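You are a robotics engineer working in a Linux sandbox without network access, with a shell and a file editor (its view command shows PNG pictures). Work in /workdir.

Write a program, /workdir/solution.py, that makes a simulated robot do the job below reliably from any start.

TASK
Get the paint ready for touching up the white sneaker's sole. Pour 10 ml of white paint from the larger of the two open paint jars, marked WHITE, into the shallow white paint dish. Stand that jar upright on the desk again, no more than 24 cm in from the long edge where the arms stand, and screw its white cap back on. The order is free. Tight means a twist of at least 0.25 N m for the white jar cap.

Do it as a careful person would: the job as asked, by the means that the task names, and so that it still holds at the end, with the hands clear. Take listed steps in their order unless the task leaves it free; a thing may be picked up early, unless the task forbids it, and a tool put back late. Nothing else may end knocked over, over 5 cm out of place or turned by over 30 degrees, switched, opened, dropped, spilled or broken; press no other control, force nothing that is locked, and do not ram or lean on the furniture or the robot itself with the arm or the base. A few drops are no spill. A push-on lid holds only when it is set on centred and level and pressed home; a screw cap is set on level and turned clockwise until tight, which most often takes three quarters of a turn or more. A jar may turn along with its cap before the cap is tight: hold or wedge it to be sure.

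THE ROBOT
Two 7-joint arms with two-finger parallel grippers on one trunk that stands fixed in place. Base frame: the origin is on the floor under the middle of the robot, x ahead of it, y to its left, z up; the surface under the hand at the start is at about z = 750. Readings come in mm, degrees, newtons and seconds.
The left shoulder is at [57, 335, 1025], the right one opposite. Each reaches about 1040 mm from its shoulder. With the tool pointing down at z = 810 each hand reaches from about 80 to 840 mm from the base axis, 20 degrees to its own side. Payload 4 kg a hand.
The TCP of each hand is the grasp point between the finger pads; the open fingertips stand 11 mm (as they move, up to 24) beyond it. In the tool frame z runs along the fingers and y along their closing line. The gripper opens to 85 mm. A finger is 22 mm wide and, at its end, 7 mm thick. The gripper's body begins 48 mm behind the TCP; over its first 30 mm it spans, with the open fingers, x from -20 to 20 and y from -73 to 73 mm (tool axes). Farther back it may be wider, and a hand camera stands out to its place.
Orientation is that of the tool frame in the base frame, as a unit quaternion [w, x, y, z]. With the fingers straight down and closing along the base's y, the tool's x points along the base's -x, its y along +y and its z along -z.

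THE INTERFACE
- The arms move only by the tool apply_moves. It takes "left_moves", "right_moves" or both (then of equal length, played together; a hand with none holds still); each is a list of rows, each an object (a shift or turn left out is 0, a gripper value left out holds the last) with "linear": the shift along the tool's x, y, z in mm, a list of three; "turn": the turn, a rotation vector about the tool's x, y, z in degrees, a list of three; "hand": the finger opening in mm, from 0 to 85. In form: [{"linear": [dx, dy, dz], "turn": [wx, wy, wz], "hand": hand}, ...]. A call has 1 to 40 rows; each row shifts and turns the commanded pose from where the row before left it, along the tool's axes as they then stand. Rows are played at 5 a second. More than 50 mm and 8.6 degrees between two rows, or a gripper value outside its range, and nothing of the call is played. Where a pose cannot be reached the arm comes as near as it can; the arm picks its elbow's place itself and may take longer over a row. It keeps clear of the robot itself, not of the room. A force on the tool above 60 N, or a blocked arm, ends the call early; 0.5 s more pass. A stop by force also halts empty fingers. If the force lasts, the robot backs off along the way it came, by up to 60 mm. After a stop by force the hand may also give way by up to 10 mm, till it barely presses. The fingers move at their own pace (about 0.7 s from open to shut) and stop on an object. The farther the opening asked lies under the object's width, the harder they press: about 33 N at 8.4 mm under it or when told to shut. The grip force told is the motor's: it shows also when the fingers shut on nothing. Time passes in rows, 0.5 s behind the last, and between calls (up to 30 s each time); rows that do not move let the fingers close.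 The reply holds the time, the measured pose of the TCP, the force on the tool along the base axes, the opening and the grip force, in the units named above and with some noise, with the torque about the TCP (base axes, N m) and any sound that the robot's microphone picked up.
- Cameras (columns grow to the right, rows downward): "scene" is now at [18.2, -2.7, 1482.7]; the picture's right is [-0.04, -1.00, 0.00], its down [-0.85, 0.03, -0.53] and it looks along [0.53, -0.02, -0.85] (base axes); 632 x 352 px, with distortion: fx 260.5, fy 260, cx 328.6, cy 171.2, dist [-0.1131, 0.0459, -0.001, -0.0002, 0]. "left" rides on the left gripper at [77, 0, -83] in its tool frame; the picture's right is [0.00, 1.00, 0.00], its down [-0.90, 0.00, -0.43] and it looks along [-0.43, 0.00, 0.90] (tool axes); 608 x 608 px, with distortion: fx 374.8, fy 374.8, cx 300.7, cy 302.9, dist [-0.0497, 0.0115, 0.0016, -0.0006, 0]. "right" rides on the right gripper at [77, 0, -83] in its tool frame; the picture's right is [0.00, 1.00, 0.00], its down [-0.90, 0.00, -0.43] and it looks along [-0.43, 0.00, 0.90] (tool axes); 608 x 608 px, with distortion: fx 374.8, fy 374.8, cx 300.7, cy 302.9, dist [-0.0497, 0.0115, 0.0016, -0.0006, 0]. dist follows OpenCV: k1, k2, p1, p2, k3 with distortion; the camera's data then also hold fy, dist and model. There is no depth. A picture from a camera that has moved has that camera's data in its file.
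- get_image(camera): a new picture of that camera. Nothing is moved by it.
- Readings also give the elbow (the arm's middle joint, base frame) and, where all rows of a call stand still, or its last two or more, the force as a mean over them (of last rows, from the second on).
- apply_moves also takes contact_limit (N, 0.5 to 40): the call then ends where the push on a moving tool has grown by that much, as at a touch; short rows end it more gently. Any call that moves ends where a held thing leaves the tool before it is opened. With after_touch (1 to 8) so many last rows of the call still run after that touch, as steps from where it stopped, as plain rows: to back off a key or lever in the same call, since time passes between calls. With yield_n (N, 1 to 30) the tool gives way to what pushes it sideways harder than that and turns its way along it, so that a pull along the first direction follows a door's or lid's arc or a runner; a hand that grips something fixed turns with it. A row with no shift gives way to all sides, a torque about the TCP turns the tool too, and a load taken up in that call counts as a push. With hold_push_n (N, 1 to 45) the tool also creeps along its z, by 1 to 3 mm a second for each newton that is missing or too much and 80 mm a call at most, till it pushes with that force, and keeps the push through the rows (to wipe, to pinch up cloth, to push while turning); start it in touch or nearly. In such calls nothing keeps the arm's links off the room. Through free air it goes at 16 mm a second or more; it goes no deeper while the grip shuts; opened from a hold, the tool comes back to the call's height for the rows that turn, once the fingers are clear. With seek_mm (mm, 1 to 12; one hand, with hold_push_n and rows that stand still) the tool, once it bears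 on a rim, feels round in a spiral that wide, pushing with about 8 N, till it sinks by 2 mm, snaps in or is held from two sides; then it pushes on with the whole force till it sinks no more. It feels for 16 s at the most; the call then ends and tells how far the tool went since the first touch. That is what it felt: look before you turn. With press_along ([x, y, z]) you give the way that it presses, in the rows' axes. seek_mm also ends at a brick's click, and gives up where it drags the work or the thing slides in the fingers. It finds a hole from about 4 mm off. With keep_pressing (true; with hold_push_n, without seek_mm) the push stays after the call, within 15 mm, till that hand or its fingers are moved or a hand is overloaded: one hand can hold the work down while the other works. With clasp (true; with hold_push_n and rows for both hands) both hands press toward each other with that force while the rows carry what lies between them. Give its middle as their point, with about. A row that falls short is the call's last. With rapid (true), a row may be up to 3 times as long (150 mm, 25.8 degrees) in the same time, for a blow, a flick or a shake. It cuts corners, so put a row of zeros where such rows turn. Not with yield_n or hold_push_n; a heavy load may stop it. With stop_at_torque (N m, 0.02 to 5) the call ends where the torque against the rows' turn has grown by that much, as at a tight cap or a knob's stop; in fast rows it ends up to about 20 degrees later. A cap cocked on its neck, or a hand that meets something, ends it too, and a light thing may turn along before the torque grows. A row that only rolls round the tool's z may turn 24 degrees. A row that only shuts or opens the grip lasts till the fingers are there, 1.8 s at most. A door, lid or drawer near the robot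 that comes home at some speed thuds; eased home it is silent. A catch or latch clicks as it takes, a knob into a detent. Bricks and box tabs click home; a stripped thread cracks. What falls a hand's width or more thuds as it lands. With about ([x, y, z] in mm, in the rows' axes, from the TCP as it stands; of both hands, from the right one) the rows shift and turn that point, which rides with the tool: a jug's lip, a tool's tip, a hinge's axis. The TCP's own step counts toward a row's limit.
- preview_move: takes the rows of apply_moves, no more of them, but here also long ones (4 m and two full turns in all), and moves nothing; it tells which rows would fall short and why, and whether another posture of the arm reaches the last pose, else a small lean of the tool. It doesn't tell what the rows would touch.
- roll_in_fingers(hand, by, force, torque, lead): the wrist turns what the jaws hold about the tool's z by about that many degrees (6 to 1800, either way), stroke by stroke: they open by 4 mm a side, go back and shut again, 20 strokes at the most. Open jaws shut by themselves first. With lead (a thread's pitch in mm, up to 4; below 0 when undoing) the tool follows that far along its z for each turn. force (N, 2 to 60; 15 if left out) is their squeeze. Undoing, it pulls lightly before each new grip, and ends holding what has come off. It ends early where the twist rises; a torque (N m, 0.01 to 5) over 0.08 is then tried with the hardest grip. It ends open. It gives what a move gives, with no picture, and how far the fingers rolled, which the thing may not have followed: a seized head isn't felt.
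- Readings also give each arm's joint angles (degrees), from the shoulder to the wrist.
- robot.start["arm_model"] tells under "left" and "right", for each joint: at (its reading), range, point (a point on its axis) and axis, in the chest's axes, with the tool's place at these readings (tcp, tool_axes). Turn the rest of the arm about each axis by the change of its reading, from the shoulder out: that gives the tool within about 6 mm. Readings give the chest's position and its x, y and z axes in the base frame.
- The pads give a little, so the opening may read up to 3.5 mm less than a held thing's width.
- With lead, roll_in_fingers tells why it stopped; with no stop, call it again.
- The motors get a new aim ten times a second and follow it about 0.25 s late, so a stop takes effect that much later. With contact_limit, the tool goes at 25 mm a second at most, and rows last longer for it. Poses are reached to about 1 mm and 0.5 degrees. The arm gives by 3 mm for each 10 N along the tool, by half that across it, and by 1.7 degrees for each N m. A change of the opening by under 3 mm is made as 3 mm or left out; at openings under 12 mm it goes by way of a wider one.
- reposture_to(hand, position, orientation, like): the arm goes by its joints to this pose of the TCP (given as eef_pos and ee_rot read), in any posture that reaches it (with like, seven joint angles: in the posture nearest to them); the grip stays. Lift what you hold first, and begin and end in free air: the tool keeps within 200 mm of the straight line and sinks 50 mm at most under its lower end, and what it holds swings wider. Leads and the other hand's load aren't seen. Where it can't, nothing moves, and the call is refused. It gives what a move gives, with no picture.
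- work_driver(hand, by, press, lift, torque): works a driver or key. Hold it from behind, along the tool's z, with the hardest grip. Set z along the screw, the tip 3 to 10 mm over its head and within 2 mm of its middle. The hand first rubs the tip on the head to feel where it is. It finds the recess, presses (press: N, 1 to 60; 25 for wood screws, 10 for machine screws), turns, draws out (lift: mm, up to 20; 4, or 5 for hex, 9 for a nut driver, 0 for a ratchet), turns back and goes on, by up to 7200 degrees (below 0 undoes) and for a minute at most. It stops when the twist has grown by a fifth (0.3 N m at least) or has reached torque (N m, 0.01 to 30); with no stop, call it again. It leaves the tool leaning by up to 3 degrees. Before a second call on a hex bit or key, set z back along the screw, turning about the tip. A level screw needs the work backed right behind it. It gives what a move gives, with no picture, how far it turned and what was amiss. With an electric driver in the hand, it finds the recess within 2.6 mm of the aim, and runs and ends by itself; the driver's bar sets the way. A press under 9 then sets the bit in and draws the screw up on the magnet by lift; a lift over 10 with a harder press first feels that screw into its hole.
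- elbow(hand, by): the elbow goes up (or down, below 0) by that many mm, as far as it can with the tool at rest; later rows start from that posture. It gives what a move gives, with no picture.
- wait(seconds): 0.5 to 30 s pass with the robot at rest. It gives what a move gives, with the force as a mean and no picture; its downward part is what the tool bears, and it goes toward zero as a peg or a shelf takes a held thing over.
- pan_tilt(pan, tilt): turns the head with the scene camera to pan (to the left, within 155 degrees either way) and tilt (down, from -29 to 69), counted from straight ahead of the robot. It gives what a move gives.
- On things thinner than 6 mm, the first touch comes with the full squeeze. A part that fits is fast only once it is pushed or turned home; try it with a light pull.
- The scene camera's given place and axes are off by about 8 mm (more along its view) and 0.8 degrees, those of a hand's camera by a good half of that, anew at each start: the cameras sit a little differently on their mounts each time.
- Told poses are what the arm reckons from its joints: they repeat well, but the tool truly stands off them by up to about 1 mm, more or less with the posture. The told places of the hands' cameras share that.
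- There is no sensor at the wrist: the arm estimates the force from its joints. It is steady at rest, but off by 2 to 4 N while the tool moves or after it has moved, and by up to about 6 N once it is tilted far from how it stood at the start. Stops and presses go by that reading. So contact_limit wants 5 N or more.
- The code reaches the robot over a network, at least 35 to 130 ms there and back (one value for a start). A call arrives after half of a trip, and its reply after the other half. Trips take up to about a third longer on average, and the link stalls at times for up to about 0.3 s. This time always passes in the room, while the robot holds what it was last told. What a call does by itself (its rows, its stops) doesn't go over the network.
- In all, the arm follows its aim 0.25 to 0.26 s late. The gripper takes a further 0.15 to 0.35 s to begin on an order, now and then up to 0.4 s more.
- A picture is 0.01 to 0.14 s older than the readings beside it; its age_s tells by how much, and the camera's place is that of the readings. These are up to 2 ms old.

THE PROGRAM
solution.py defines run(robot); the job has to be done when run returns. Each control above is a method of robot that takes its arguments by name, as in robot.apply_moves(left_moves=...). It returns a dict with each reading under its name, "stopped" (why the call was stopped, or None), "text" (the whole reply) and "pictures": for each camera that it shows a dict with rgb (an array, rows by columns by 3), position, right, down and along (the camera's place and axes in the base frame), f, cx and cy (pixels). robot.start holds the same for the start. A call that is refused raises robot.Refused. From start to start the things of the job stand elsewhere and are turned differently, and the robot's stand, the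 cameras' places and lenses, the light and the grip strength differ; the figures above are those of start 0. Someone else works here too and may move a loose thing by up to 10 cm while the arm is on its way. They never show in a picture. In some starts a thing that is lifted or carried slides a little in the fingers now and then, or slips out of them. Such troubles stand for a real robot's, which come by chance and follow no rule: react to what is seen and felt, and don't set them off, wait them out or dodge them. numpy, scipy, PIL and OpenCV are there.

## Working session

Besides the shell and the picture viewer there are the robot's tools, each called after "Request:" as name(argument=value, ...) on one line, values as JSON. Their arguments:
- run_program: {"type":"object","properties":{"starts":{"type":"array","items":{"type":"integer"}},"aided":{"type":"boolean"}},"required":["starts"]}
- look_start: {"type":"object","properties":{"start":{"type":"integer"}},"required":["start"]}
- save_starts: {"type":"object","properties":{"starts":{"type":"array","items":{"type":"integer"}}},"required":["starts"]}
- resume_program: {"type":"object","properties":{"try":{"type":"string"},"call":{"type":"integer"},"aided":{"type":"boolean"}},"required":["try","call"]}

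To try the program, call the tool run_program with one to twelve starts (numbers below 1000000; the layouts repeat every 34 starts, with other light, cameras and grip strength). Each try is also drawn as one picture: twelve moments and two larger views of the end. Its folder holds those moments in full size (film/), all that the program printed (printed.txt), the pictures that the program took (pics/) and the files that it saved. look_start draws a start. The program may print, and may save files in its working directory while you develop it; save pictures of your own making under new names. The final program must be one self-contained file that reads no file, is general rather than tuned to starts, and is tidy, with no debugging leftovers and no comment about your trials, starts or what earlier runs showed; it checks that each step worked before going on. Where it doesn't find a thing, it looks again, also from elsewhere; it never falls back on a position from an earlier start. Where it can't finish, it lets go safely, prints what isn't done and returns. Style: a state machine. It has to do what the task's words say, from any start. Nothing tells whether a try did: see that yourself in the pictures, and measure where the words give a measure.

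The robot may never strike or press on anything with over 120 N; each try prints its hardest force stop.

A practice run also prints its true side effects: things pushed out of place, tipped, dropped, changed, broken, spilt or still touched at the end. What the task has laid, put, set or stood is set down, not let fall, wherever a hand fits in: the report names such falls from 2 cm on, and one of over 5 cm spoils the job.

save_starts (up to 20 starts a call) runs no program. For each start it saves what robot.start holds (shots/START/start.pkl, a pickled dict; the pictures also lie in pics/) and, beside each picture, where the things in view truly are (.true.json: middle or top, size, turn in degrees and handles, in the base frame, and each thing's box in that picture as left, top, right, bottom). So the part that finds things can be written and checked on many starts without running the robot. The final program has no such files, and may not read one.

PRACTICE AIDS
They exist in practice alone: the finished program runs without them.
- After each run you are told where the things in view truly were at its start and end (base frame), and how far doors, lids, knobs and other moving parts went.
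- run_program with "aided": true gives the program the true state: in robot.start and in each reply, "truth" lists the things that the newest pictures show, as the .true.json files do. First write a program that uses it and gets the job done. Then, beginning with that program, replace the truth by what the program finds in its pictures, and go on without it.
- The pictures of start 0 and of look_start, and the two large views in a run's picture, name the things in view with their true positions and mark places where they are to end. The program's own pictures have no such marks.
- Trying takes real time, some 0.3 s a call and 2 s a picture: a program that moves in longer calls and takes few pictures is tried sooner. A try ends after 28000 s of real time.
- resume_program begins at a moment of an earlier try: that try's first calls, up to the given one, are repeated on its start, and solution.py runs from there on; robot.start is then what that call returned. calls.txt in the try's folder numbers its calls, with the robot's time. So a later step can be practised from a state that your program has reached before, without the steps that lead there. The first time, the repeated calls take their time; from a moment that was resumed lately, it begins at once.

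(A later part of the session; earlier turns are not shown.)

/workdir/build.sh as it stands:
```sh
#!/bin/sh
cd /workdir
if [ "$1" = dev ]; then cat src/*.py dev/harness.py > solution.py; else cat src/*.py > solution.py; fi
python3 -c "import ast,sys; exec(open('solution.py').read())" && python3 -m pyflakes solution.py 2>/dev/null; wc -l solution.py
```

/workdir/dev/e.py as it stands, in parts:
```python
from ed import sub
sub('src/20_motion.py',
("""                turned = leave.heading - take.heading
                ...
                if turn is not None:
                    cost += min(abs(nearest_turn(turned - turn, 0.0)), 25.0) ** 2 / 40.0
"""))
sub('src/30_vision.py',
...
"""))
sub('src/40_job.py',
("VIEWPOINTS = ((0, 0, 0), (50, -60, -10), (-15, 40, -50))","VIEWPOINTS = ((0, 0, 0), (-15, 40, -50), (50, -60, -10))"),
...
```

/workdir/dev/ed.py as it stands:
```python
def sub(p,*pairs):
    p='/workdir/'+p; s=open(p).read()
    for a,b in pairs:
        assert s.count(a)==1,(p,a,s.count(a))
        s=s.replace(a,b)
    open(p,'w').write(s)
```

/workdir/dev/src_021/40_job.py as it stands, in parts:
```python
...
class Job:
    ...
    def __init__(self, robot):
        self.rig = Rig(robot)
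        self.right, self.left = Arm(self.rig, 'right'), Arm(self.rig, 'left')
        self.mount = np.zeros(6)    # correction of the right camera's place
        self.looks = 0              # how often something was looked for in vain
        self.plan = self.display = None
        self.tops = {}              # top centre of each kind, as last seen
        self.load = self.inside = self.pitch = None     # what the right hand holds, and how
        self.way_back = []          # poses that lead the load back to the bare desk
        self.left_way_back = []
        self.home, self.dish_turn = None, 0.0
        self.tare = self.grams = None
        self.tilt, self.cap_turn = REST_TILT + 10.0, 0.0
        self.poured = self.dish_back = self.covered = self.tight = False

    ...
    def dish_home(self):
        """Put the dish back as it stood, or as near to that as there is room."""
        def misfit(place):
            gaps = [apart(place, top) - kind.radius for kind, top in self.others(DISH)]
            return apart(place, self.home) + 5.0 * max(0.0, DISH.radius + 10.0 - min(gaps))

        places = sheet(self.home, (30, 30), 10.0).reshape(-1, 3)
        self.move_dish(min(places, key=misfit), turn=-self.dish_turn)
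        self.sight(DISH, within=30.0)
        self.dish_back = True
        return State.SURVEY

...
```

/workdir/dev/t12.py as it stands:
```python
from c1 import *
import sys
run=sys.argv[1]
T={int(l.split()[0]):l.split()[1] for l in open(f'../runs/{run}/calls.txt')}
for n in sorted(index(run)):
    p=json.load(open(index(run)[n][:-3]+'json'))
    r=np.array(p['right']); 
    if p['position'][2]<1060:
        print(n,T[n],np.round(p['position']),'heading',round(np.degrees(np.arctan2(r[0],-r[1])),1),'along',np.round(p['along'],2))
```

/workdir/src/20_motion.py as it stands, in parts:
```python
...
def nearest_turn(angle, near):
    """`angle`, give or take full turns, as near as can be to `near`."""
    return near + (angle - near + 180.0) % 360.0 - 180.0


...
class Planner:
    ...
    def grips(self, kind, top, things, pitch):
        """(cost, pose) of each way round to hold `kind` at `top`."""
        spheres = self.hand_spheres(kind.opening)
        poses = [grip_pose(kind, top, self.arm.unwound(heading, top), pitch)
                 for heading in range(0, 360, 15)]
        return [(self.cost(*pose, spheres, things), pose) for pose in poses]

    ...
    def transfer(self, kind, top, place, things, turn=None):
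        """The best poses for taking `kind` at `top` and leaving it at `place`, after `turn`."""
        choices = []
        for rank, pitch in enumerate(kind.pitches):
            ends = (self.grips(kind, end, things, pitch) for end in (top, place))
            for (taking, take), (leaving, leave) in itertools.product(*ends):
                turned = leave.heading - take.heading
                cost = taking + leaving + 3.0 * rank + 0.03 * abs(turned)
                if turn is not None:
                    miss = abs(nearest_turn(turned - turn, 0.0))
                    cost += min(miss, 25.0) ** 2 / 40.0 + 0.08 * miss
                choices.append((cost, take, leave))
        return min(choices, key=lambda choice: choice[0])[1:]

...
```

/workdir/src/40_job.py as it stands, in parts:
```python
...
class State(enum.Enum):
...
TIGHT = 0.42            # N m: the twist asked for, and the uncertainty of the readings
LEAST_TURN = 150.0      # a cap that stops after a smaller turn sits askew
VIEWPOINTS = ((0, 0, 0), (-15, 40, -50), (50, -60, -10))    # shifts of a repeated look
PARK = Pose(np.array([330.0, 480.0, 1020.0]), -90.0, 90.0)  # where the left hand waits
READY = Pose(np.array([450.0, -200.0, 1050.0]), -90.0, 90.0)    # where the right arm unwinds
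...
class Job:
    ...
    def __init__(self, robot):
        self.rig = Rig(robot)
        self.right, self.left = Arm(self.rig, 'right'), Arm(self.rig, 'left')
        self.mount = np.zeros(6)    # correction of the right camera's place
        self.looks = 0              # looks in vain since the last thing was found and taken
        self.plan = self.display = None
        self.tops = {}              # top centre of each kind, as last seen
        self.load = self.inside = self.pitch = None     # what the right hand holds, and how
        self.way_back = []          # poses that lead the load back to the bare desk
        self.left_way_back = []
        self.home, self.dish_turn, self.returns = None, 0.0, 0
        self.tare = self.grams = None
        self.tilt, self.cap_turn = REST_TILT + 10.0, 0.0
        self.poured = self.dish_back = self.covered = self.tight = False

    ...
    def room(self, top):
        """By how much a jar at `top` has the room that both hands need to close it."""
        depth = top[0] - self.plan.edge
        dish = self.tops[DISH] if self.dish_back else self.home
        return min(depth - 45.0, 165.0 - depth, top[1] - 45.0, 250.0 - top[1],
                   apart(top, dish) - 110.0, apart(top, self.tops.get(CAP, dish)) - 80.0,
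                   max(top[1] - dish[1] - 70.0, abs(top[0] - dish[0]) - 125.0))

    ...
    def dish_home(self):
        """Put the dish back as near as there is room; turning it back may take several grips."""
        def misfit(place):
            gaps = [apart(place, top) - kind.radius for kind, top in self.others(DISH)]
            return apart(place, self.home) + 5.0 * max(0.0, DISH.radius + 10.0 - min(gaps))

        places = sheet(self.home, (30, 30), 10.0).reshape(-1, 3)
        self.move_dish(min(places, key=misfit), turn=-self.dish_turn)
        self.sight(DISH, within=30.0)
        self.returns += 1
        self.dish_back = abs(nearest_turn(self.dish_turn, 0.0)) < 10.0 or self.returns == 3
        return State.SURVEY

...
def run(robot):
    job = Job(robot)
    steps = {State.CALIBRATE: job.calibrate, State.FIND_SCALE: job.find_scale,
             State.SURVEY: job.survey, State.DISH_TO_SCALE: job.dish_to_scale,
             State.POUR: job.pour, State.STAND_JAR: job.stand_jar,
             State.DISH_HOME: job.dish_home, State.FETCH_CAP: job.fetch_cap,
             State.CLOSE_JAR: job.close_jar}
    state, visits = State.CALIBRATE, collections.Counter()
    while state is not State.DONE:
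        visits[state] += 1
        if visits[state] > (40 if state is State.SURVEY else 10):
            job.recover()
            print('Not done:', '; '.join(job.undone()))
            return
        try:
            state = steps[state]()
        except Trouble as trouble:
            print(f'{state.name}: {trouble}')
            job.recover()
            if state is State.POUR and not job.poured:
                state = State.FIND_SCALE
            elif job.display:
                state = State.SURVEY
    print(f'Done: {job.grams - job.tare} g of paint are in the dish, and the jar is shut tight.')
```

View /workdir/v/m.png

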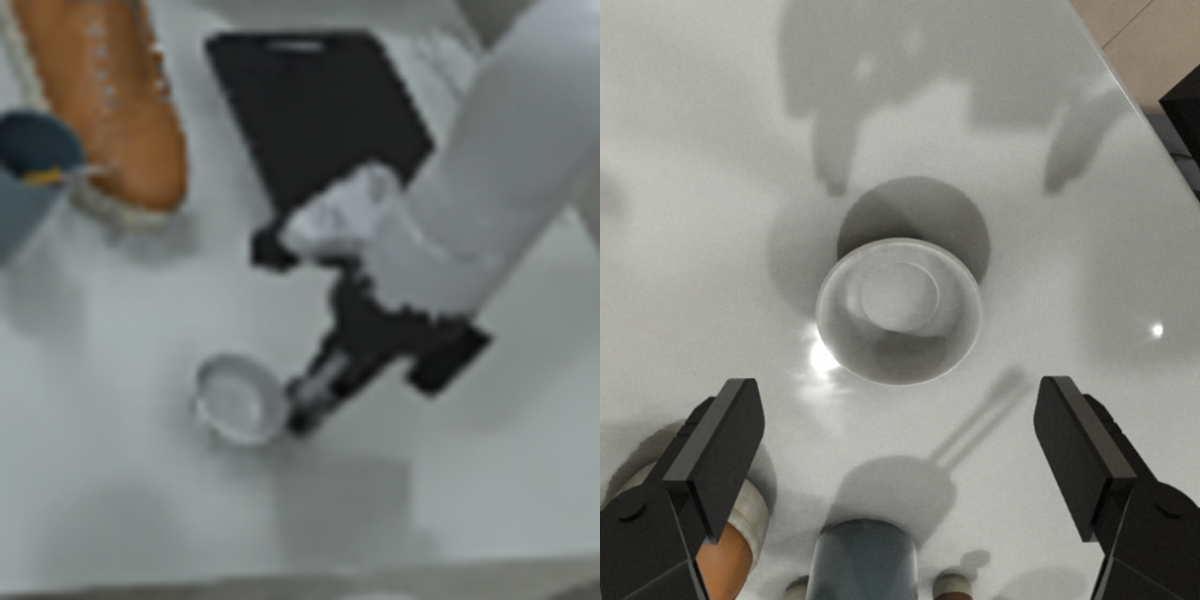

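```bash
cd /workdir/dev && python3 - <<'EOF'
from ed import sub
sub('src/20_motion.py',
 ('''                    miss = abs(nearest_turn(turned - turn, 0.0))
                    cost += min(miss, 25.0) ** 2 / 40.0 + 0.08 * miss
''','''                    cost += min(abs(nearest_turn(turned - turn, 0.0)), 25.0) ** 2 / 40.0
'''))
sub('src/40_job.py',
 ('''        self.home, self.dish_turn, self.returns = None, 0.0, 0
''','''        self.home, self.dish_turn = None, 0.0
'''),
 ('''        """Put the dish back as near as there is room; turning it back may take several grips."""''',
 '''        """Put the dish back as it stood, or as near to that as there is room."""'''),
 ('''        self.returns += 1
        self.dish_back = abs(nearest_turn(self.dish_turn, 0.0)) < 10.0 or self.returns == 3
''','''        self.dish_back = True
'''))
EOF
cd /workdir && ./build.sh && cmp solution.py runs/028_start318/solution.py && echo same; cd dev; python3 t12.py 028_start318 | cut -c1-48 | sed 's/  */ /g' | tr '\n' ';' | cut -c1-3000; echo; awk '{printf "%s:%s%s ", $1, $2, ($4=="get_image"?"P":($4=="reposture_to"?"R":""))}' ../runs/028_start318/calls.txt | cut -c1400-4200
```

```text
1194 solution.py
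same
15 24.1 [382. 49. 914.] heading -89.9 along [-0;17 27.4 [458. 81. 915.] heading -0.0 along [-0.;19 30.7 [382. 112. 915.] heading 89.8 along [ 0.;41 67.6 [ 418. -133. 891.] heading 135.1 along ;45 70.1 [ 418. -134. 853.] heading 135.0 along ;52 84.9 [ 600. -788. 1041.] heading -89.9 along ;54 87.4 [ 396. -780. 1040.] heading -89.9 along ;56 89.6 [ 395. -616. 1042.] heading -89.9 along ;58 91.0 [ 396. -453. 1043.] heading -90.0 along ;60 92.5 [ 397. -291. 1043.] heading -90.1 along ;62 93.9 [ 396. -129. 1043.] heading -90.1 along ;64 95.3 [ 396. 34. 1042.] heading -90.1 along ;66 96.7 [ 380. 166. 1043.] heading -89.8 along ;68 101.2 [ 454. -244. 938.] heading -59.7 along;72 103.6 [ 453. -246. 896.] heading -59.7 along;103 152.0 [ 465. -747. 934.] heading -0.0 along;105 153.0 [ 466. -748. 896.] heading 0.0 along ;137 193.8 [385. -90. 907.] heading -75.1 along [;141 196.9 [384. -91. 881.] heading -75.1 along [;174 247.8 [ 384. -824. 904.] heading -104.8 alo;178 251.7 [ 381. -826. 881.] heading -104.8 alo;184 261.0 [ 628. -797. 937.] heading -99.8 alon;186 262.9 [ 623. -826. 937.] heading -99.8 alon;188 264.7 [ 624. -824. 939.] heading -99.8 alon;190 266.6 [ 623. -822. 941.] heading -100.3 alo;192 268.6 [ 626. -817. 943.] heading -99.9 alon;194 270.5 [ 626. -815. 946.] heading -99.9 alon;196 272.5 [ 622. -827. 937.] heading -100.2 alo;198 274.8 [ 626. -811. 947.] heading -100.1 alo;200 276.6 [ 627. -804. 951.] heading -99.6 alon;202 278.4 [ 628. -797. 953.] heading -100.1 alo;233 324.7 [ 387. -852. 904.] heading -104.6 alo;237 327.1 [ 383. -852. 880.] heading -105.1 alo;243 337.0 [ 628. -799. 937.] heading -100.1 alo;274 383.4 [ 378. -853. 904.] heading -105.1 alo;276 384.2 [ 382. -854. 880.] heading -105.1 alo;311 434.3 [ 384. -827. 907.] heading -104.7 alo;313 435.3 [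 381. -826. 881.] heading -105.3 alo;344 477.9 [ 412. -833. 900.] heading -105.0 alo;348 480.4 [ 415. -834. 881.] heading -105.0 alo;354 490.3 [ 629. -798. 936.] heading -99.9 alon;356 492.1 [ 622. -827. 937.] heading -99.9 alon;358 494.8 [ 631. -789. 956.] heading -100.1 alo;360 496.6 [ 630. -781. 957.] heading -100.2 alo;362 498.4 [ 631. -782. 958.] heading -99.8 alon;364 500.3 [ 632. -780. 957.] heading -99.8 alon;366 502.1 [ 631. -782. 957.] heading -100.1 alo;368 504.7 [ 633. -772. 958.] heading -100.1 alo;370 506.5 [ 633. -773. 958.] heading -100.1 alo;372 508.4 [ 632. -774. 957.] heading -99.7 alon;374 510.2 [ 633. -769. 958.] heading -99.8 alon;376 512.0 [ 635. -765. 958.] heading -100.1 alo;378 513.9 [ 635. -765. 958.] heading -100.1 alo;380 515.7 [ 633. -765. 957.] heading -100.1 alo;382 517.5 [ 634. -765. 958.] heading -100.1 alo;384 519.4 [ 634. -763. 958.] heading -100.1 alo;386 521.2 [ 634. -761. 957.] heading -100.1 alo;388 524.4 [ 622. -828. 937.] heading -99.7 alon;390 527.7 [ 636. -760. 957.] heading -99.9 alon;392 530.9 [ 623. -828. 936.] heading -99.9 alon;417 573.6 [ 667. -799. 950.] heading -60.2 alon;421 575.9 [ 668. -800. 914.] heading -59.7 alon;430 592.9 [ 453.

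 153:220.0 154:220.1P 155:224.4 156:226.5R 157:229.6 158:229.8P 159:231.2 160:231.2P 161:232.8 162:232.9P 163:234.3 164:234.4P 165:235.9 166:236.0P 167:238.1 168:238.1P 169:239.5 170:239.6P 171:241.0 172:241.1P 173:247.8 174:247.8P 175:249.4 176:250.1 177:251.6 178:251.7P 179:254.1 180:255.9 181:257.1 182:258.0 183:260.8 184:261.0P 185:262.8 186:262.9P 187:264.7 188:264.7P 189:266.5 190:266.6P 191:268.4 192:268.6P 193:270.4 194:270.5P 195:272.4 196:272.5P 197:274.7 198:274.8P 199:276.5 200:276.6P 201:278.4 202:278.4P 203:280.2 204:281.4 205:285.7 206:287.8 207:289.9 208:291.1 209:291.9 210:293.0 211:294.1 212:295.5 213:295.5P 214:300.6 215:302.3R 216:305.3 217:305.4P 218:307.5 219:307.6P 220:309.7 221:309.7P 222:311.1 223:311.1P 224:312.5 225:312.6P 226:314.1 227:314.2P 228:315.7 229:315.8P 230:317.3 231:317.3P 232:324.7 233:324.7P 234:325.5 235:326.3 236:327.0 237:327.1P 238:329.5 239:331.3 240:332.5 241:333.5 242:337.0 243:337.0P 244:339.6 245:340.7 246:343.6 247:346.3 248:347.4 249:348.6 250:349.3 251:350.5 252:351.5 253:352.9 254:353.0P 255:358.0 256:359.6R 257:363.4 258:363.4P 259:365.6 260:365.6P 261:367.7 262:367.8P 263:369.3 264:369.4P 265:370.8 266:370.8P 267:372.2 268:372.2P 269:374.4 270:374.4P 271:376.0 272:376.0P 273:383.3 274:383.4P 275:384.1 276:384.2P 277:386.6 278:388.2 279:389.6 280:390.7 281:393.4 282:394.6 283:397.5 284:399.9 285:401.0 286:402.2 287:402.9 288:404.8 289:405.8 290:407.2 291:407.3P 292:412.2 293:413.8R 294:416.8 295:416.9P 296:418.3 297:418.3P 298:420.5 299:420.5P 300:421.9 301:421.9P 302:423.3 303:423.4P 304:424.7 305:424.8P 306:426.1 307:426.2P 308:427.7 309:427.8P 310:434.2 311:434.3P 312:435.2 313:435.3P 314:438.4 315:440.1 316:441.2 317:442.2 318:443.7 319:444.9 320:446.4 321:447.8 322:448.5 323:449.9 324:449.9P 325:455.0 326:455.8R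 327:459.6 328:459.6P 329:461.8 330:461.9P 331:464.0 332:464.0P 333:465.4 334:465.5P 335:466.8 336:466.9P 337:468.3 338:468.3P 339:469.7 340:469.8P 341:471.1 342:471.2P 343:477.9 344:477.9P 345:478.9 346:479.6 347:480.4 348:480.4P 349:483.0 350:484.8 351:486.1 352:487.3 353:490.2 354:490.3P 355:492.1 356:492.1P 357:494.7 358:494.8P 359:496.5 360:496.6P 361:498.4 362:498.4P 363:500.2 364:500.3P 365:502.1 366:502.1P 367:504.6 368:504.7P 369:506.5 370:506.5P 371:508.3 372:508.4P 373:510.1 374:510.2P 375:512.0 376:512.0P 377:513.8 378:513.9P 379:515.6 380:515.7P 381:517.5 382:517.5P 383:519.3 384:519.4P 385:521.1 386:521.2P 387:524.4 388:524.4P 389:527.6 390:527.7P 391:530.9 392:530.9P 393:533.7 394:541.1 395:543.4 396:544.6 397:545.8 398:548.7 399:550.6R 400:554.4 401:554.4P 402:555.8 403:556.0P 404:558.1 405:558.2P 406:560.3 407:560.3P 408:561.7 409:561.8P 410:563.1 411:563.2P 412:564.6 413:564.6P 414:566.2 415:566.2P 416:573.5 417:573.6P 418:574.4 419:575.1 420:575.9 421:575.9P 422:577.
```

```bash
cd /workdir/dev && python3 - <<'EOF'
from ed import sub
sub('src/40_job.py',
 ('''        if visits[state] > (40 if state is State.SURVEY else 10):
''','''        if visits[state] > (4 * ATTEMPTS if state is State.SURVEY else ATTEMPTS):
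'''),
 ('''LEAST_TURN = 150.0      # a cap that stops after a smaller turn sits askew
''','''LEAST_TURN = 150.0      # a cap that stops after a smaller turn sits askew
ATTEMPTS = 16           # how often a step is begun before the job is given up
'''))
EOF
cd /workdir && ./build.sh && diff solution.py dev/solution_028.py; cd dev && python3 mock.py 0.01 | grep -c Done
```

```text
1195 solution.py
679d678
< ATTEMPTS = 16           # how often a step is begun before the job is given up
1182c1181
<         if visits[state] > (4 * ATTEMPTS if state is State.SURVEY else ATTEMPTS):
---
>         if visits[state] > (40 if state is State.SURVEY else 10):
34
```

Request:
run_program(starts=[411,413,416,425,427,428,430,432,434,436,438,440], aided=false)

```text
start 411: the program ran to its end; ended at 575 s after 402 calls; force stops 0; side effects: none; picture: runs/030_start411/film.png
truly, at the start (base frame, mm): white paint jar middle [358.0, 2.0, 771.0], turned -121.0 degrees; white paint dish middle [370.0, -387.0, 764.0], turned -76.0 degrees; bare desk edge top [330.0, -125.0, 750.0], turned 180.0 degrees; red paint brush middle [484.0, -482.0, 838.0], turned 179.0 degrees; yellow paint brush middle [484.0, -469.0, 837.0], turned -178.0 degrees; yellow jar cap middle [484.0, 96.0, 789.0], turned -90.0 degrees; brush pot middle [505.0, -475.0, 800.0], turned 180.0 degrees; white jar cap middle [330.0, 80.0, 756.0], turned 180.0 degrees; yellow paint jar middle [484.0, 96.0, 771.0], turned -90.0 degrees; brown sneaker middle [629.0, -585.0, 801.0], turned -176.0 degrees; red jar cap middle [547.0, 116.0, 789.0], turned -90.0 degrees; black jar cap middle [486.0, 172.0, 789.0], turned -90.0 degrees; folded cleaning cloth middle [555.0, -40.0, 753.0], its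 own corners [[617.0, 30.0, 751.0], [610.0, 30.0, 753.0], [611.0, 26.0, 754.0], [615.0, 23.0, 756.0]], 27% lying open; open wax tin middle [590.0, -445.0, 760.0], turned 180.0 degrees; wax dauber middle [492.0, -392.0, 785.0], turned 180.0 degrees; red paint jar middle [547.0, 116.0, 771.0], turned -90.0 degrees
truly, at the end (base frame, mm): white paint jar middle [288.0, 174.0, 771.0], turned 75.0 degrees; bare desk edge top [330.0, -125.0, 750.0], turned 180.0 degrees; white jar cap middle [288.0, 174.0, 789.0], turned -88.0 degrees; black jar cap middle [486.0, 172.0, 789.0], turned -90.0 degrees; small spray bottle middle [530.0, 520.0, 862.0], turned -150.0 degrees; black paint jar middle [486.0, 172.0, 771.0], turned -90.0 degrees; yellow jar cap middle [484.0, 96.0, 789.0], turned -90.0 degrees; yellow paint jar middle [484.0, 96.0, 771.0], turned -90.0 degrees; red jar cap middle [547.0, 116.0, 789.0], turned -90.0 degrees; red paint jar middle [547.0, 116.0, 771.0], turned -90.0 degrees; sponge middle [520.0, 380.0, 766.0]; water bottle middle [530.0, 670.0, 856.0], turned 180.0 degrees; green jar cap middle [610.0, 128.0, 789.0], turned -90.0 degrees; green paint jar middle [610.0, 128.0, 771.0], turned -90.0 degrees; left desk drawer middle [309.0, 435.0, 633.0], slid to 0.0 (shut 0.0, open 220.0); shoe brush middle [630.0, 400.0, 767.0], turned -175.0 degrees
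truly, parts that move: left desk drawer slides from 0 (shut) to 220 (open) mm: 0 at the start, 0 to 0 on the way, 0 at the end; middle desk drawer slides from 0 (shut) to 220 (open) mm: 0 at the start, 0 to 0 on the way, 0 at the end; right desk drawer slides from 0 (shut) to 220 (open) mm: 0 at the start, 0 to 0 on the way, 0 at the end; kitchen scale tare button slides from 0 (shut) to 2 (open) mm: -0 at the start, -0 to -0 on the way, -0 at the end; spare caps drawer slides from 0 (shut) to 120 (open) mm: 0 at the start, 0 to 0 on the way, 0 at the end; eyelets drawer slides from 0 (shut) to 120 (open) mm: 0 at the start, 0 to 0 on the way, 0 at the end; chalk drawer slides from 0 (shut) to 120 (open) mm: 0 at the start, 0 to 0 on the way, 0 at the end
DISH_TO_SCALE: the dish slipped in the fingers
STAND_JAR: the jar slipped in the fingers
DISH_HOME: the dish slipped in the fingers
CLOSE_JAR: the right fingers did not shut on the cap
Done: 12 g of paint are in the dish, and the jar is shut tight.

start 413: the program ran to its end; ended at 532 s after 371 calls; force stops 0; side effects: none; picture: runs/030_start413/film.png
truly, at the start (base frame, mm): white paint jar middle [449.0, 74.0, 771.0], turned 144.0 degrees; white paint dish middle [284.0, -256.0, 764.0], turned 71.0 degrees; bare desk edge top [330.0, -75.0, 750.0], turned 180.0 degrees; yellow jar cap middle [484.0, 146.0, 789.0], turned -90.0 degrees; yellow paint brush middle [484.0, -419.0, 837.0], turned -178.0 degrees; red paint brush middle [484.0, -432.0, 838.0], turned 179.0 degrees; red jar cap middle [547.0, 166.0, 789.0], turned -90.0 degrees; yellow paint jar middle [484.0, 146.0, 771.0], turned -90.0 degrees; rinsing cup middle [496.0, -263.0, 793.0], turned 180.0 degrees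; black jar cap middle [486.0, 222.0, 789.0], turned -90.0 degrees; wax dauber middle [492.0, -342.0, 785.0], turned 180.0 degrees; red paint jar middle [547.0, 166.0, 771.0], turned -90.0 degrees; black paint jar middle [486.0, 222.0, 771.0], turned -90.0 degrees; green jar cap middle [610.0, 178.0, 789.0], turned -90.0 degrees; white jar cap middle [330.0, 130.0, 756.0], turned 180.0 degrees; folded cleaning cloth middle [555.0, 10.0, 753.0], its own corners [[617.0, 80.0, 751.0], [610.0, 80.0, 753.0], [611.0, 76.0, 754.0], [615.0, 73.0, 756.0]], 27% lying open
truly, at the end (base frame, mm): white paint jar middle [273.0, 222.0, 771.0], turned -84.0 degrees; white paint dish middle [282.0, -257.0, 764.0], turned 76.0 degrees; bare desk edge top [330.0, -75.0, 750.0], turned 180.0 degrees; white jar cap middle [273.0, 222.0, 789.0], turned -82.0 degrees; black jar cap middle [486.0, 222.0, 789.0], turned -90.0 degrees; yellow jar cap middle [484.0, 146.0, 789.0], turned -90.0 degrees; black paint jar middle [486.0, 222.0, 771.0], turned -90.0 degrees; small spray bottle middle [530.0, 570.0, 862.0], turned -150.0 degrees; yellow paint jar middle [484.0, 146.0, 771.0], turned -90.0 degrees; red jar cap middle [547.0, 166.0, 789.0], turned -90.0 degrees; red paint jar middle [547.0, 166.0, 771.0], turned -90.0 degrees; sponge middle [520.0, 430.0, 766.0]; green jar cap middle [610.0, 178.0, 789.0], turned -90.0 degrees; green paint jar middle [610.0, 178.0, 771.0], turned -90.0 degrees; water bottle middle [530.0, 720.0, 856.0], turned 180.0 degrees; left desk drawer middle [309.0, 485.0, 633.0], slid to 0.0 (shut 0.0, open 220.0)
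truly, parts that move: left desk drawer slides from 0 (shut) to 220 (open) mm: 0 at the start, 0 to 0 on the way, 0 at the end; middle desk drawer slides from 0 (shut) to 220 (open) mm: 0 at the start, 0 to 0 on the way, 0 at the end; kitchen scale tare button slides from 0 (shut) to 2 (open) mm: -0 at the start, -0 to -0 on the way, -0 at the end; chalk drawer slides from 0 (shut) to 120 (open) mm: 0 at the start, 0 to 0 on the way, 0 at the end; eyelets drawer slides from 0 (shut) to 120 (open) mm: 0 at the start, 0 to 0 on the way, 0 at the end; right desk drawer slides from 0 (shut) to 220 (open) mm: 0 at the start, 0 to 0 on the way, 0 at the end
POUR: the jar slipped in the fingers
POUR: the jar slipped in the fingers
POUR: the jar slipped in the fingers
Done: 12 g of paint are in the dish, and the jar is shut tight.

start 416: the program ran to its end; ended at 445 s after 312 calls; force stops 0; side effects: none; picture: runs/030_start416/film.png
truly, at the start (base frame, mm): white paint jar middle [408.0, -10.0, 771.0], turned -148.0 degrees; white paint dish middle [382.0, -356.0, 764.0], turned -14.0 degrees; bare desk edge top [330.0, -75.0, 750.0], turned 180.0 degrees; red paint brush middle [484.0, -432.0, 838.0], turned 179.0 degrees; yellow paint brush middle [484.0, -419.0, 837.0], turned -178.0 degrees; folded cleaning cloth middle [555.0, 10.0, 753.0], its own corners [[617.0, 80.0, 751.0], [610.0, 80.0, 753.0], [611.0, 76.0, 754.0], [615.0, 73.0, 756.0]], 27% lying open; yellow jar cap middle [484.0, 146.0, 789.0], turned -90.0 degrees; red jar cap middle [547.0, 166.0, 789.0], turned -90.0 degrees; green jar cap middle [610.0, 178.0, 789.0], turned -90.0 degrees; rinsing cup middle [496.0, -263.0, 793.0], turned 180.0 degrees; wax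 dauber middle [492.0, -342.0, 785.0], turned 180.0 degrees; brush pot middle [505.0, -425.0, 800.0], turned 180.0 degrees; yellow paint jar middle [484.0, 146.0, 771.0], turned -90.0 degrees; red paint jar middle [547.0, 166.0, 771.0], turned -90.0 degrees; green paint jar middle [610.0, 178.0, 771.0], turned -90.0 degrees; black jar cap middle [486.0, 222.0, 789.0], turned -90.0 degrees
truly, at the end (base frame, mm): white paint jar middle [277.0, 219.0, 771.0], turned 14.0 degrees; white paint dish middle [382.0, -357.0, 764.0], turned -9.0 degrees; bare desk edge top [330.0, -75.0, 750.0], turned 180.0 degrees; white jar cap middle [277.0, 219.0, 789.0], turned -87.0 degrees; black jar cap middle [486.0, 222.0, 789.0], turned -90.0 degrees; yellow jar cap middle [484.0, 146.0, 789.0], turned -90.0 degrees; black paint jar middle [486.0, 222.0, 771.0], turned -90.0 degrees; small spray bottle middle [530.0, 570.0, 862.0], turned -150.0 degrees; yellow paint jar middle [484.0, 146.0, 771.0], turned -90.0 degrees; red jar cap middle [547.0, 166.0, 789.0], turned -90.0 degrees; red paint jar middle [547.0, 166.0, 771.0], turned -90.0 degrees; sponge middle [520.0, 430.0, 766.0]; green jar cap middle [610.0, 178.0, 789.0], turned -90.0 degrees; green paint jar middle [610.0, 178.0, 771.0], turned -90.0 degrees; water bottle middle [530.0, 720.0, 856.0], turned 180.0 degrees; left desk drawer middle [309.0, 485.0, 633.0], slid to 0.0 (shut 0.0, open 220.0)
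truly, parts that move: left desk drawer slides from 0 (shut) to 220 (open) mm: 0 at the start, 0 to 0 on the way, 0 at the end; middle desk drawer slides from 0 (shut) to 220 (open) mm: 0 at the start, 0 to 0 on the way, 0 at the end; kitchen scale tare button slides from 0 (shut) to 2 (open) mm: -0 at the start, -0 to -0 on the way, -0 at the end; spare caps drawer slides from 0 (shut) to 120 (open) mm: 0 at the start, 0 to 0 on the way, 0 at the end; eyelets drawer slides from 0 (shut) to 120 (open) mm: 0 at the start, 0 to 0 on the way, 0 at the end; right desk drawer slides from 0 (shut) to 220 (open) mm: 0 at the start, 0 to 0 on the way, 0 at the end; chalk drawer slides from 0 (shut) to 120 (open) mm: 0 at the start, 0 to 0 on the way, 0 at the end
DISH_TO_SCALE: the dish slipped in the fingers
STAND_JAR: the jar slipped in the fingers
Done: 13 g of paint are in the dish, and the jar is shut tight.

start 425: the program ran to its end; ended at 387 s after 259 calls; force stops 0; side effects: none; picture: runs/030_start425/film.png
truly, at the start (base frame, mm): white paint jar middle [438.0, -18.0, 771.0], turned -143.0 degrees; white paint dish middle [383.0, -130.0, 764.0], turned -33.0 degrees; bare desk edge top [330.0, -25.0, 750.0], turned 180.0 degrees; yellow jar cap middle [484.0, 196.0, 789.0], turned -90.0 degrees; red jar cap middle [547.0, 216.0, 789.0], turned -90.0 degrees; yellow paint brush middle [484.0, -369.0, 837.0], turned -178.0 degrees; red paint brush middle [484.0, -382.0, 838.0], turned 179.0 degrees; rinsing cup middle [496.0, -213.0, 793.0], turned 180.0 degrees; black jar cap middle [486.0, 272.0, 789.0], turned -90.0 degrees; green jar cap middle [610.0, 228.0, 789.0], turned -90.0 degrees; yellow paint jar middle [484.0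, 196.0, 771.0], turned -90.0 degrees; red paint jar middle [547.0, 216.0, 771.0], turned -90.0 degrees; wax dauber middle [492.0, -292.0, 785.0], turned 180.0 degrees; black paint jar middle [486.0, 272.0, 771.0], turned -90.0 degrees; green paint jar middle [610.0, 228.0, 771.0], turned -90.0 degrees; brush pot middle [505.0, -375.0, 800.0], turned 180.0 degrees
truly, at the end (base frame, mm): white paint jar middle [316.0, 71.0, 771.0], turned 20.0 degrees; white paint dish middle [383.0, -129.0, 764.0], turned -34.0 degrees; bare desk edge top [330.0, -25.0, 750.0], turned 180.0 degrees; yellow jar cap middle [484.0, 196.0, 789.0], turned -90.0 degrees; black jar cap middle [486.0, 272.0, 789.0], turned -90.0 degrees; white jar cap middle [316.0, 71.0, 789.0], turned -86.0 degrees; yellow paint jar middle [484.0, 196.0, 771.0], turned -90.0 degrees; black paint jar middle [486.0, 272.0, 771.0], turned -90.0 degrees; red jar cap middle [547.0, 216.0, 789.0], turned -90.0 degrees; small spray bottle trigger middle [557.0, 635.0, 930.0], turned to -0.0 degrees (shut 0.0, open 20.0); small spray bottle middle [530.0, 620.0, 862.0], turned -150.0 degrees; red paint jar middle [547.0, 216.0, 771.0], turned -90.0 degrees; sponge middle [520.0, 480.0, 766.0]; green jar cap middle [610.0, 228.0, 789.0], turned -90.0 degrees; green paint jar middle [610.0, 228.0, 771.0], turned -90.0 degrees; folded cleaning cloth middle [555.0, 60.0, 753.0], its own corners [[617.0, 130.0, 751.0], [610.0, 130.0, 753.0], [611.0, 126.0, 754.0], [615.0, 123.0, 756.0]], 27% lying open
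truly, parts that move: small spray bottle trigger turns from 0 (shut) to 20 (open) degrees: -0 at the start, -0 to -0 on the way, -0 at the end; left desk drawer slides from 0 (shut) to 220 (open) mm: 0 at the start, 0 to 0 on the way, 0 at the end; middle desk drawer slides from 0 (shut) to 220 (open) mm: 0 at the start, 0 to 0 on the way, 0 at the end; kitchen scale tare button slides from 0 (shut) to 2 (open) mm: -0 at the start, -0 to -0 on the way, -0 at the end; spare caps drawer slides from 0 (shut) to 120 (open) mm: 0 at the start, 0 to 0 on the way, 0 at the end; wedges drawer slides from 0 (shut) to 120 (open) mm: 0 at the start, 0 to 0 on the way, 0 at the end; eyelets drawer slides from 0 (shut) to 120 (open) mm: 0 at the start, 0 to 0 on the way, 0 at the end; right desk drawer slides from 0 (shut) to 220 (open) mm: 0 at the start, 0 to 0 on the way, 0 at the end
Done: 12 g of paint are in the dish, and the jar is shut tight.

start 427: the program ran to its end; ended at 355 s after 255 calls; force stops 0; side effects: none; picture: runs/030_start427/film.png
truly, at the start (base frame, mm): white paint jar middle [246.0, -104.0, 771.0], turned 0.0 degrees; white paint dish middle [356.0, -221.0, 764.0], turned -64.0 degrees; bare desk edge top [330.0, -75.0, 750.0], turned -180.0 degrees; red paint brush middle [485.0, -432.0, 838.0], turned 179.0 degrees; yellow paint brush middle [484.0, -419.0, 837.0], turned -178.0 degrees; brush pot middle [505.0, -425.0, 800.0], turned 180.0 degrees; yellow jar cap middle [484.0, 146.0, 789.0], turned -90.0 degrees; wax dauber middle [492.0, -342.0, 785.0], turned -180.0 degrees; white jar cap middle [330.0, 130.0, 756.0], turned -180.0 degrees; yellow paint jar middle [484.0, 146.0, 771.0], turned -90.0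 degrees; rinsing cup middle [496.0, -263.0, 793.0], turned 180.0 degrees; open wax tin middle [590.0, -395.0, 760.0], turned 180.0 degrees; folded cleaning cloth middle [555.0, 10.0, 753.0], its own corners [[617.0, 80.0, 751.0], [610.0, 81.0, 753.0], [611.0, 77.0, 754.0], [615.0, 73.0, 756.0]], 27% lying open; red jar cap middle [547.0, 166.0, 789.0], turned -90.0 degrees; black jar cap middle [486.0, 222.0, 789.0], turned -90.0 degrees; brown sneaker middle [630.0, -535.0, 801.0], turned -176.0 degrees
truly, at the end (base frame, mm): white paint jar middle [281.0, 221.0, 771.0], turned -46.0 degrees; white paint dish middle [354.0, -221.0, 764.0], turned -64.0 degrees; bare desk edge top [330.0, -75.0, 750.0], turned -180.0 degrees; white jar cap middle [281.0, 221.0, 789.0], turned -93.0 degrees; black jar cap middle [486.0, 222.0, 789.0], turned -90.0 degrees; yellow jar cap middle [484.0, 146.0, 789.0], turned -90.0 degrees; black paint jar middle [486.0, 222.0, 771.0], turned -90.0 degrees; small spray bottle middle [530.0, 570.0, 862.0], turned -150.0 degrees; yellow paint jar middle [484.0, 146.0, 771.0], turned -90.0 degrees; red jar cap middle [547.0, 166.0, 789.0], turned -90.0 degrees; red paint jar middle [547.0, 166.0, 771.0], turned -90.0 degrees; sponge middle [520.0, 430.0, 766.0]; green jar cap middle [610.0, 178.0, 789.0], turned -90.0 degrees; green paint jar middle [610.0, 178.0, 771.0], turned -90.0 degrees; water bottle middle [530.0, 720.0, 856.0], turned -180.0 degrees; left desk drawer middle [309.0, 485.0, 633.0], slid to 0.0 (shut 0.0, open 220.0)
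truly, parts that move: left desk drawer slides from 0 (shut) to 220 (open) mm: 0 at the start, 0 to 0 on the way, 0 at the end; middle desk drawer slides from 0 (shut) to 220 (open) mm: 0 at the start, 0 to 0 on the way, 0 at the end; kitchen scale tare button slides from 0 (shut) to 2 (open) mm: -0 at the start, -0 to -0 on the way, -0 at the end; eyelets drawer slides from 0 (shut) to 120 (open) mm: 0 at the start, 0 to 0 on the way, 0 at the end; chalk drawer slides from 0 (shut) to 120 (open) mm: 0 at the start, 0 to 0 on the way, 0 at the end; right desk drawer slides from 0 (shut) to 220 (open) mm: 0 at the start, 0 to 0 on the way, 0 at the end
Done: 13 g of paint are in the dish, and the jar is shut tight.

start 428: the program ran to its end; ended at 472 s after 352 calls; force stops 0; side effects: none; picture: runs/030_start428/film.png
truly, at the start (base frame, mm): white paint jar middle [449.0, -34.0, 771.0], turned -131.0 degrees; white paint dish middle [307.0, -156.0, 764.0], turned -43.0 degrees; bare desk edge top [380.0, -125.0, 750.0], turned 180.0 degrees; yellow jar cap middle [534.0, 96.0, 789.0], turned -90.0 degrees; red jar cap middle [597.0, 116.0, 789.0], turned -90.0 degrees; black jar cap middle [536.0, 172.0, 789.0], turned -90.0 degrees; rinsing cup middle [546.0, -313.0, 793.0], turned 180.0 degrees; yellow paint jar middle [534.0, 96.0, 771.0], turned -90.0 degrees; red paint jar middle [597.0, 116.0, 771.0], turned -90.0 degrees; green jar cap middle [660.0, 128.0, 789.0], turned -90.0 degrees; black paint jar middle [536.0, 172.0, 771.0], turned -90.0 degrees; yellow paint brush middle [534.0, -469.0, 837.0], turned -178.0 degrees; green paint jar middle [660.0, 128.0, 771.0], turned -90.0 degrees; wax dauber middle [542.0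, -392.0, 785.0], turned 180.0 degrees; red paint brush middle [534.0, -482.0, 838.0], turned 179.0 degrees; white jar cap middle [380.0, 80.0, 756.0], turned 180.0 degrees
truly, at the end (base frame, mm): white paint jar middle [326.0, 168.0, 771.0], turned 44.0 degrees; white paint dish middle [358.0, -194.0, 764.0], turned -47.0 degrees; bare desk edge top [380.0, -125.0, 750.0], turned 180.0 degrees; white jar cap middle [326.0, 168.0, 789.0], turned -92.0 degrees; black jar cap middle [536.0, 172.0, 789.0], turned -90.0 degrees; yellow jar cap middle [534.0, 96.0, 789.0], turned -90.0 degrees; black paint jar middle [536.0, 172.0, 771.0], turned -90.0 degrees; yellow paint jar middle [534.0, 96.0, 771.0], turned -90.0 degrees; small spray bottle middle [580.0, 520.0, 862.0], turned -150.0 degrees; red jar cap middle [597.0, 116.0, 789.0], turned -90.0 degrees; red paint jar middle [597.0, 116.0, 771.0], turned -90.0 degrees; sponge middle [570.0, 380.0, 766.0]; green jar cap middle [660.0, 128.0, 789.0], turned -90.0 degrees; water bottle middle [580.0, 670.0, 856.0], turned 180.0 degrees; green paint jar middle [660.0, 128.0, 771.0], turned -90.0 degrees; left desk drawer middle [359.0, 435.0, 633.0], slid to 0.0 (shut 0.0, open 220.0)
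truly, parts that move: left desk drawer slides from 0 (shut) to 220 (open) mm: 0 at the start, 0 to 0 on the way, 0 at the end; middle desk drawer slides from 0 (shut) to 220 (open) mm: 0 at the start, 0 to 0 on the way, 0 at the end; right desk drawer slides from 0 (shut) to 220 (open) mm: 0 at the start, 0 to 0 on the way, 0 at the end; kitchen scale tare button slides from 0 (shut) to 2 (open) mm: -0 at the start, -0 to -0 on the way, -0 at the end
DISH_TO_SCALE: the dish is not where it was seen
DISH_TO_SCALE: the dish slipped in the fingers
POUR: the jar slipped in the fingers
STAND_JAR: the jar slipped in the fingers
Done: 12 g of paint are in the dish, and the jar is shut tight.

start 430: the program ran to its end; ended at 422 s after 298 calls; force stops 0; side effects: none; picture: runs/030_start430/film.png
truly, at the start (base frame, mm): white paint jar middle [423.0, -61.0, 771.0], turned -28.0 degrees; white paint dish middle [425.0, 32.0, 764.0], turned 23.0 degrees; bare desk edge top [380.0, -75.0, 750.0], turned -180.0 degrees; black jar cap middle [536.0, 222.0, 789.0], turned -90.0 degrees; yellow jar cap middle [534.0, 146.0, 789.0], turned -90.0 degrees; red jar cap middle [597.0, 166.0, 789.0], turned -90.0 degrees; black paint jar middle [536.0, 222.0, 771.0], turned -90.0 degrees; yellow paint jar middle [534.0, 146.0, 771.0], turned -90.0 degrees; rinsing cup middle [546.0, -263.0, 793.0], turned 180.0 degrees; red paint jar middle [597.0, 166.0, 771.0], turned -90.0 degrees; green jar cap middle [660.0, 178.0, 789.0], turned -90.0 degrees; white jar cap middle [380.0, 130.0, 756.0], turned -180.0 degrees; green paint jar middle [660.0, 178.0, 771.0], turned -90.0 degrees; wax dauber middle [542.0, -342.0, 785.0], turned -180.0 degrees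; sponge middle [570.0, 430.0, 766.0]; yellow paint brush middle [534.0, -419.0, 837.0], turned -178.0 degrees
truly, at the end (base frame, mm): white paint jar middle [326.0, 219.0, 771.0], turned 163.0 degrees; white paint dish middle [423.0, 32.0, 764.0], turned 18.0 degrees; bare desk edge top [380.0, -75.0, 750.0], turned -180.0 degrees; white jar cap middle [326.0, 219.0, 789.0], turned -87.0 degrees; black jar cap middle [536.0, 222.0, 789.0], turned -90.0 degrees; yellow jar cap middle [534.0, 146.0, 789.0], turned -90.0 degrees; black paint jar middle [536.0, 222.0, 771.0], turned -90.0 degrees; yellow paint jar middle [534.0, 146.0, 771.0], turned -90.0 degrees; red jar cap middle [597.0, 166.0, 789.0], turned -90.0 degrees; small spray bottle middle [580.0, 570.0, 862.0], turned -150.0 degrees; red paint jar middle [597.0, 166.0, 771.0], turned -90.0 degrees; green jar cap middle [660.0, 178.0, 789.0], turned -90.0 degrees; sponge middle [570.0, 430.0, 766.0]; green paint jar middle [660.0, 178.0, 771.0], turned -90.0 degrees; folded cleaning cloth middle [605.0, 10.0, 753.0], its own corners [[667.0, 80.0, 751.0], [660.0, 81.0, 753.0], [661.0, 77.0, 754.0], [665.0, 73.0, 756.0]], 27% lying open; left desk drawer middle [359.0, 485.0, 633.0], slid to 0.0 (shut 0.0, open 220.0)
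truly, parts that move: left desk drawer slides from 0 (shut) to 220 (open) mm: 0 at the start, 0 to 0 on the way, 0 at the end; middle desk drawer slides from 0 (shut) to 220 (open) mm: 0 at the start, 0 to 0 on the way, 0 at the end; right desk drawer slides from 0 (shut) to 220 (open) mm: 0 at the start, 0 to 0 on the way, 0 at the end; kitchen scale tare button slides from 0 (shut) to 2 (open) mm: -0 at the start, -0 to -0 on the way, -0 at the end; eyelets drawer slides from 0 (shut) to 120 (open) mm: 0 at the start, 0 to 0 on the way, 0 at the end; chalk drawer slides from 0 (shut) to 120 (open) mm: 0 at the start, 0 to 0 on the way, 0 at the end
DISH_TO_SCALE: the dish slipped in the fingers
STAND_JAR: the jar slipped in the fingers
Done: 12 g of paint are in the dish, and the jar is shut tight.

start 432: the program ran to its end; ended at 399 s after 264 calls; force stops 0; side effects: none; picture: runs/030_start432/film.png
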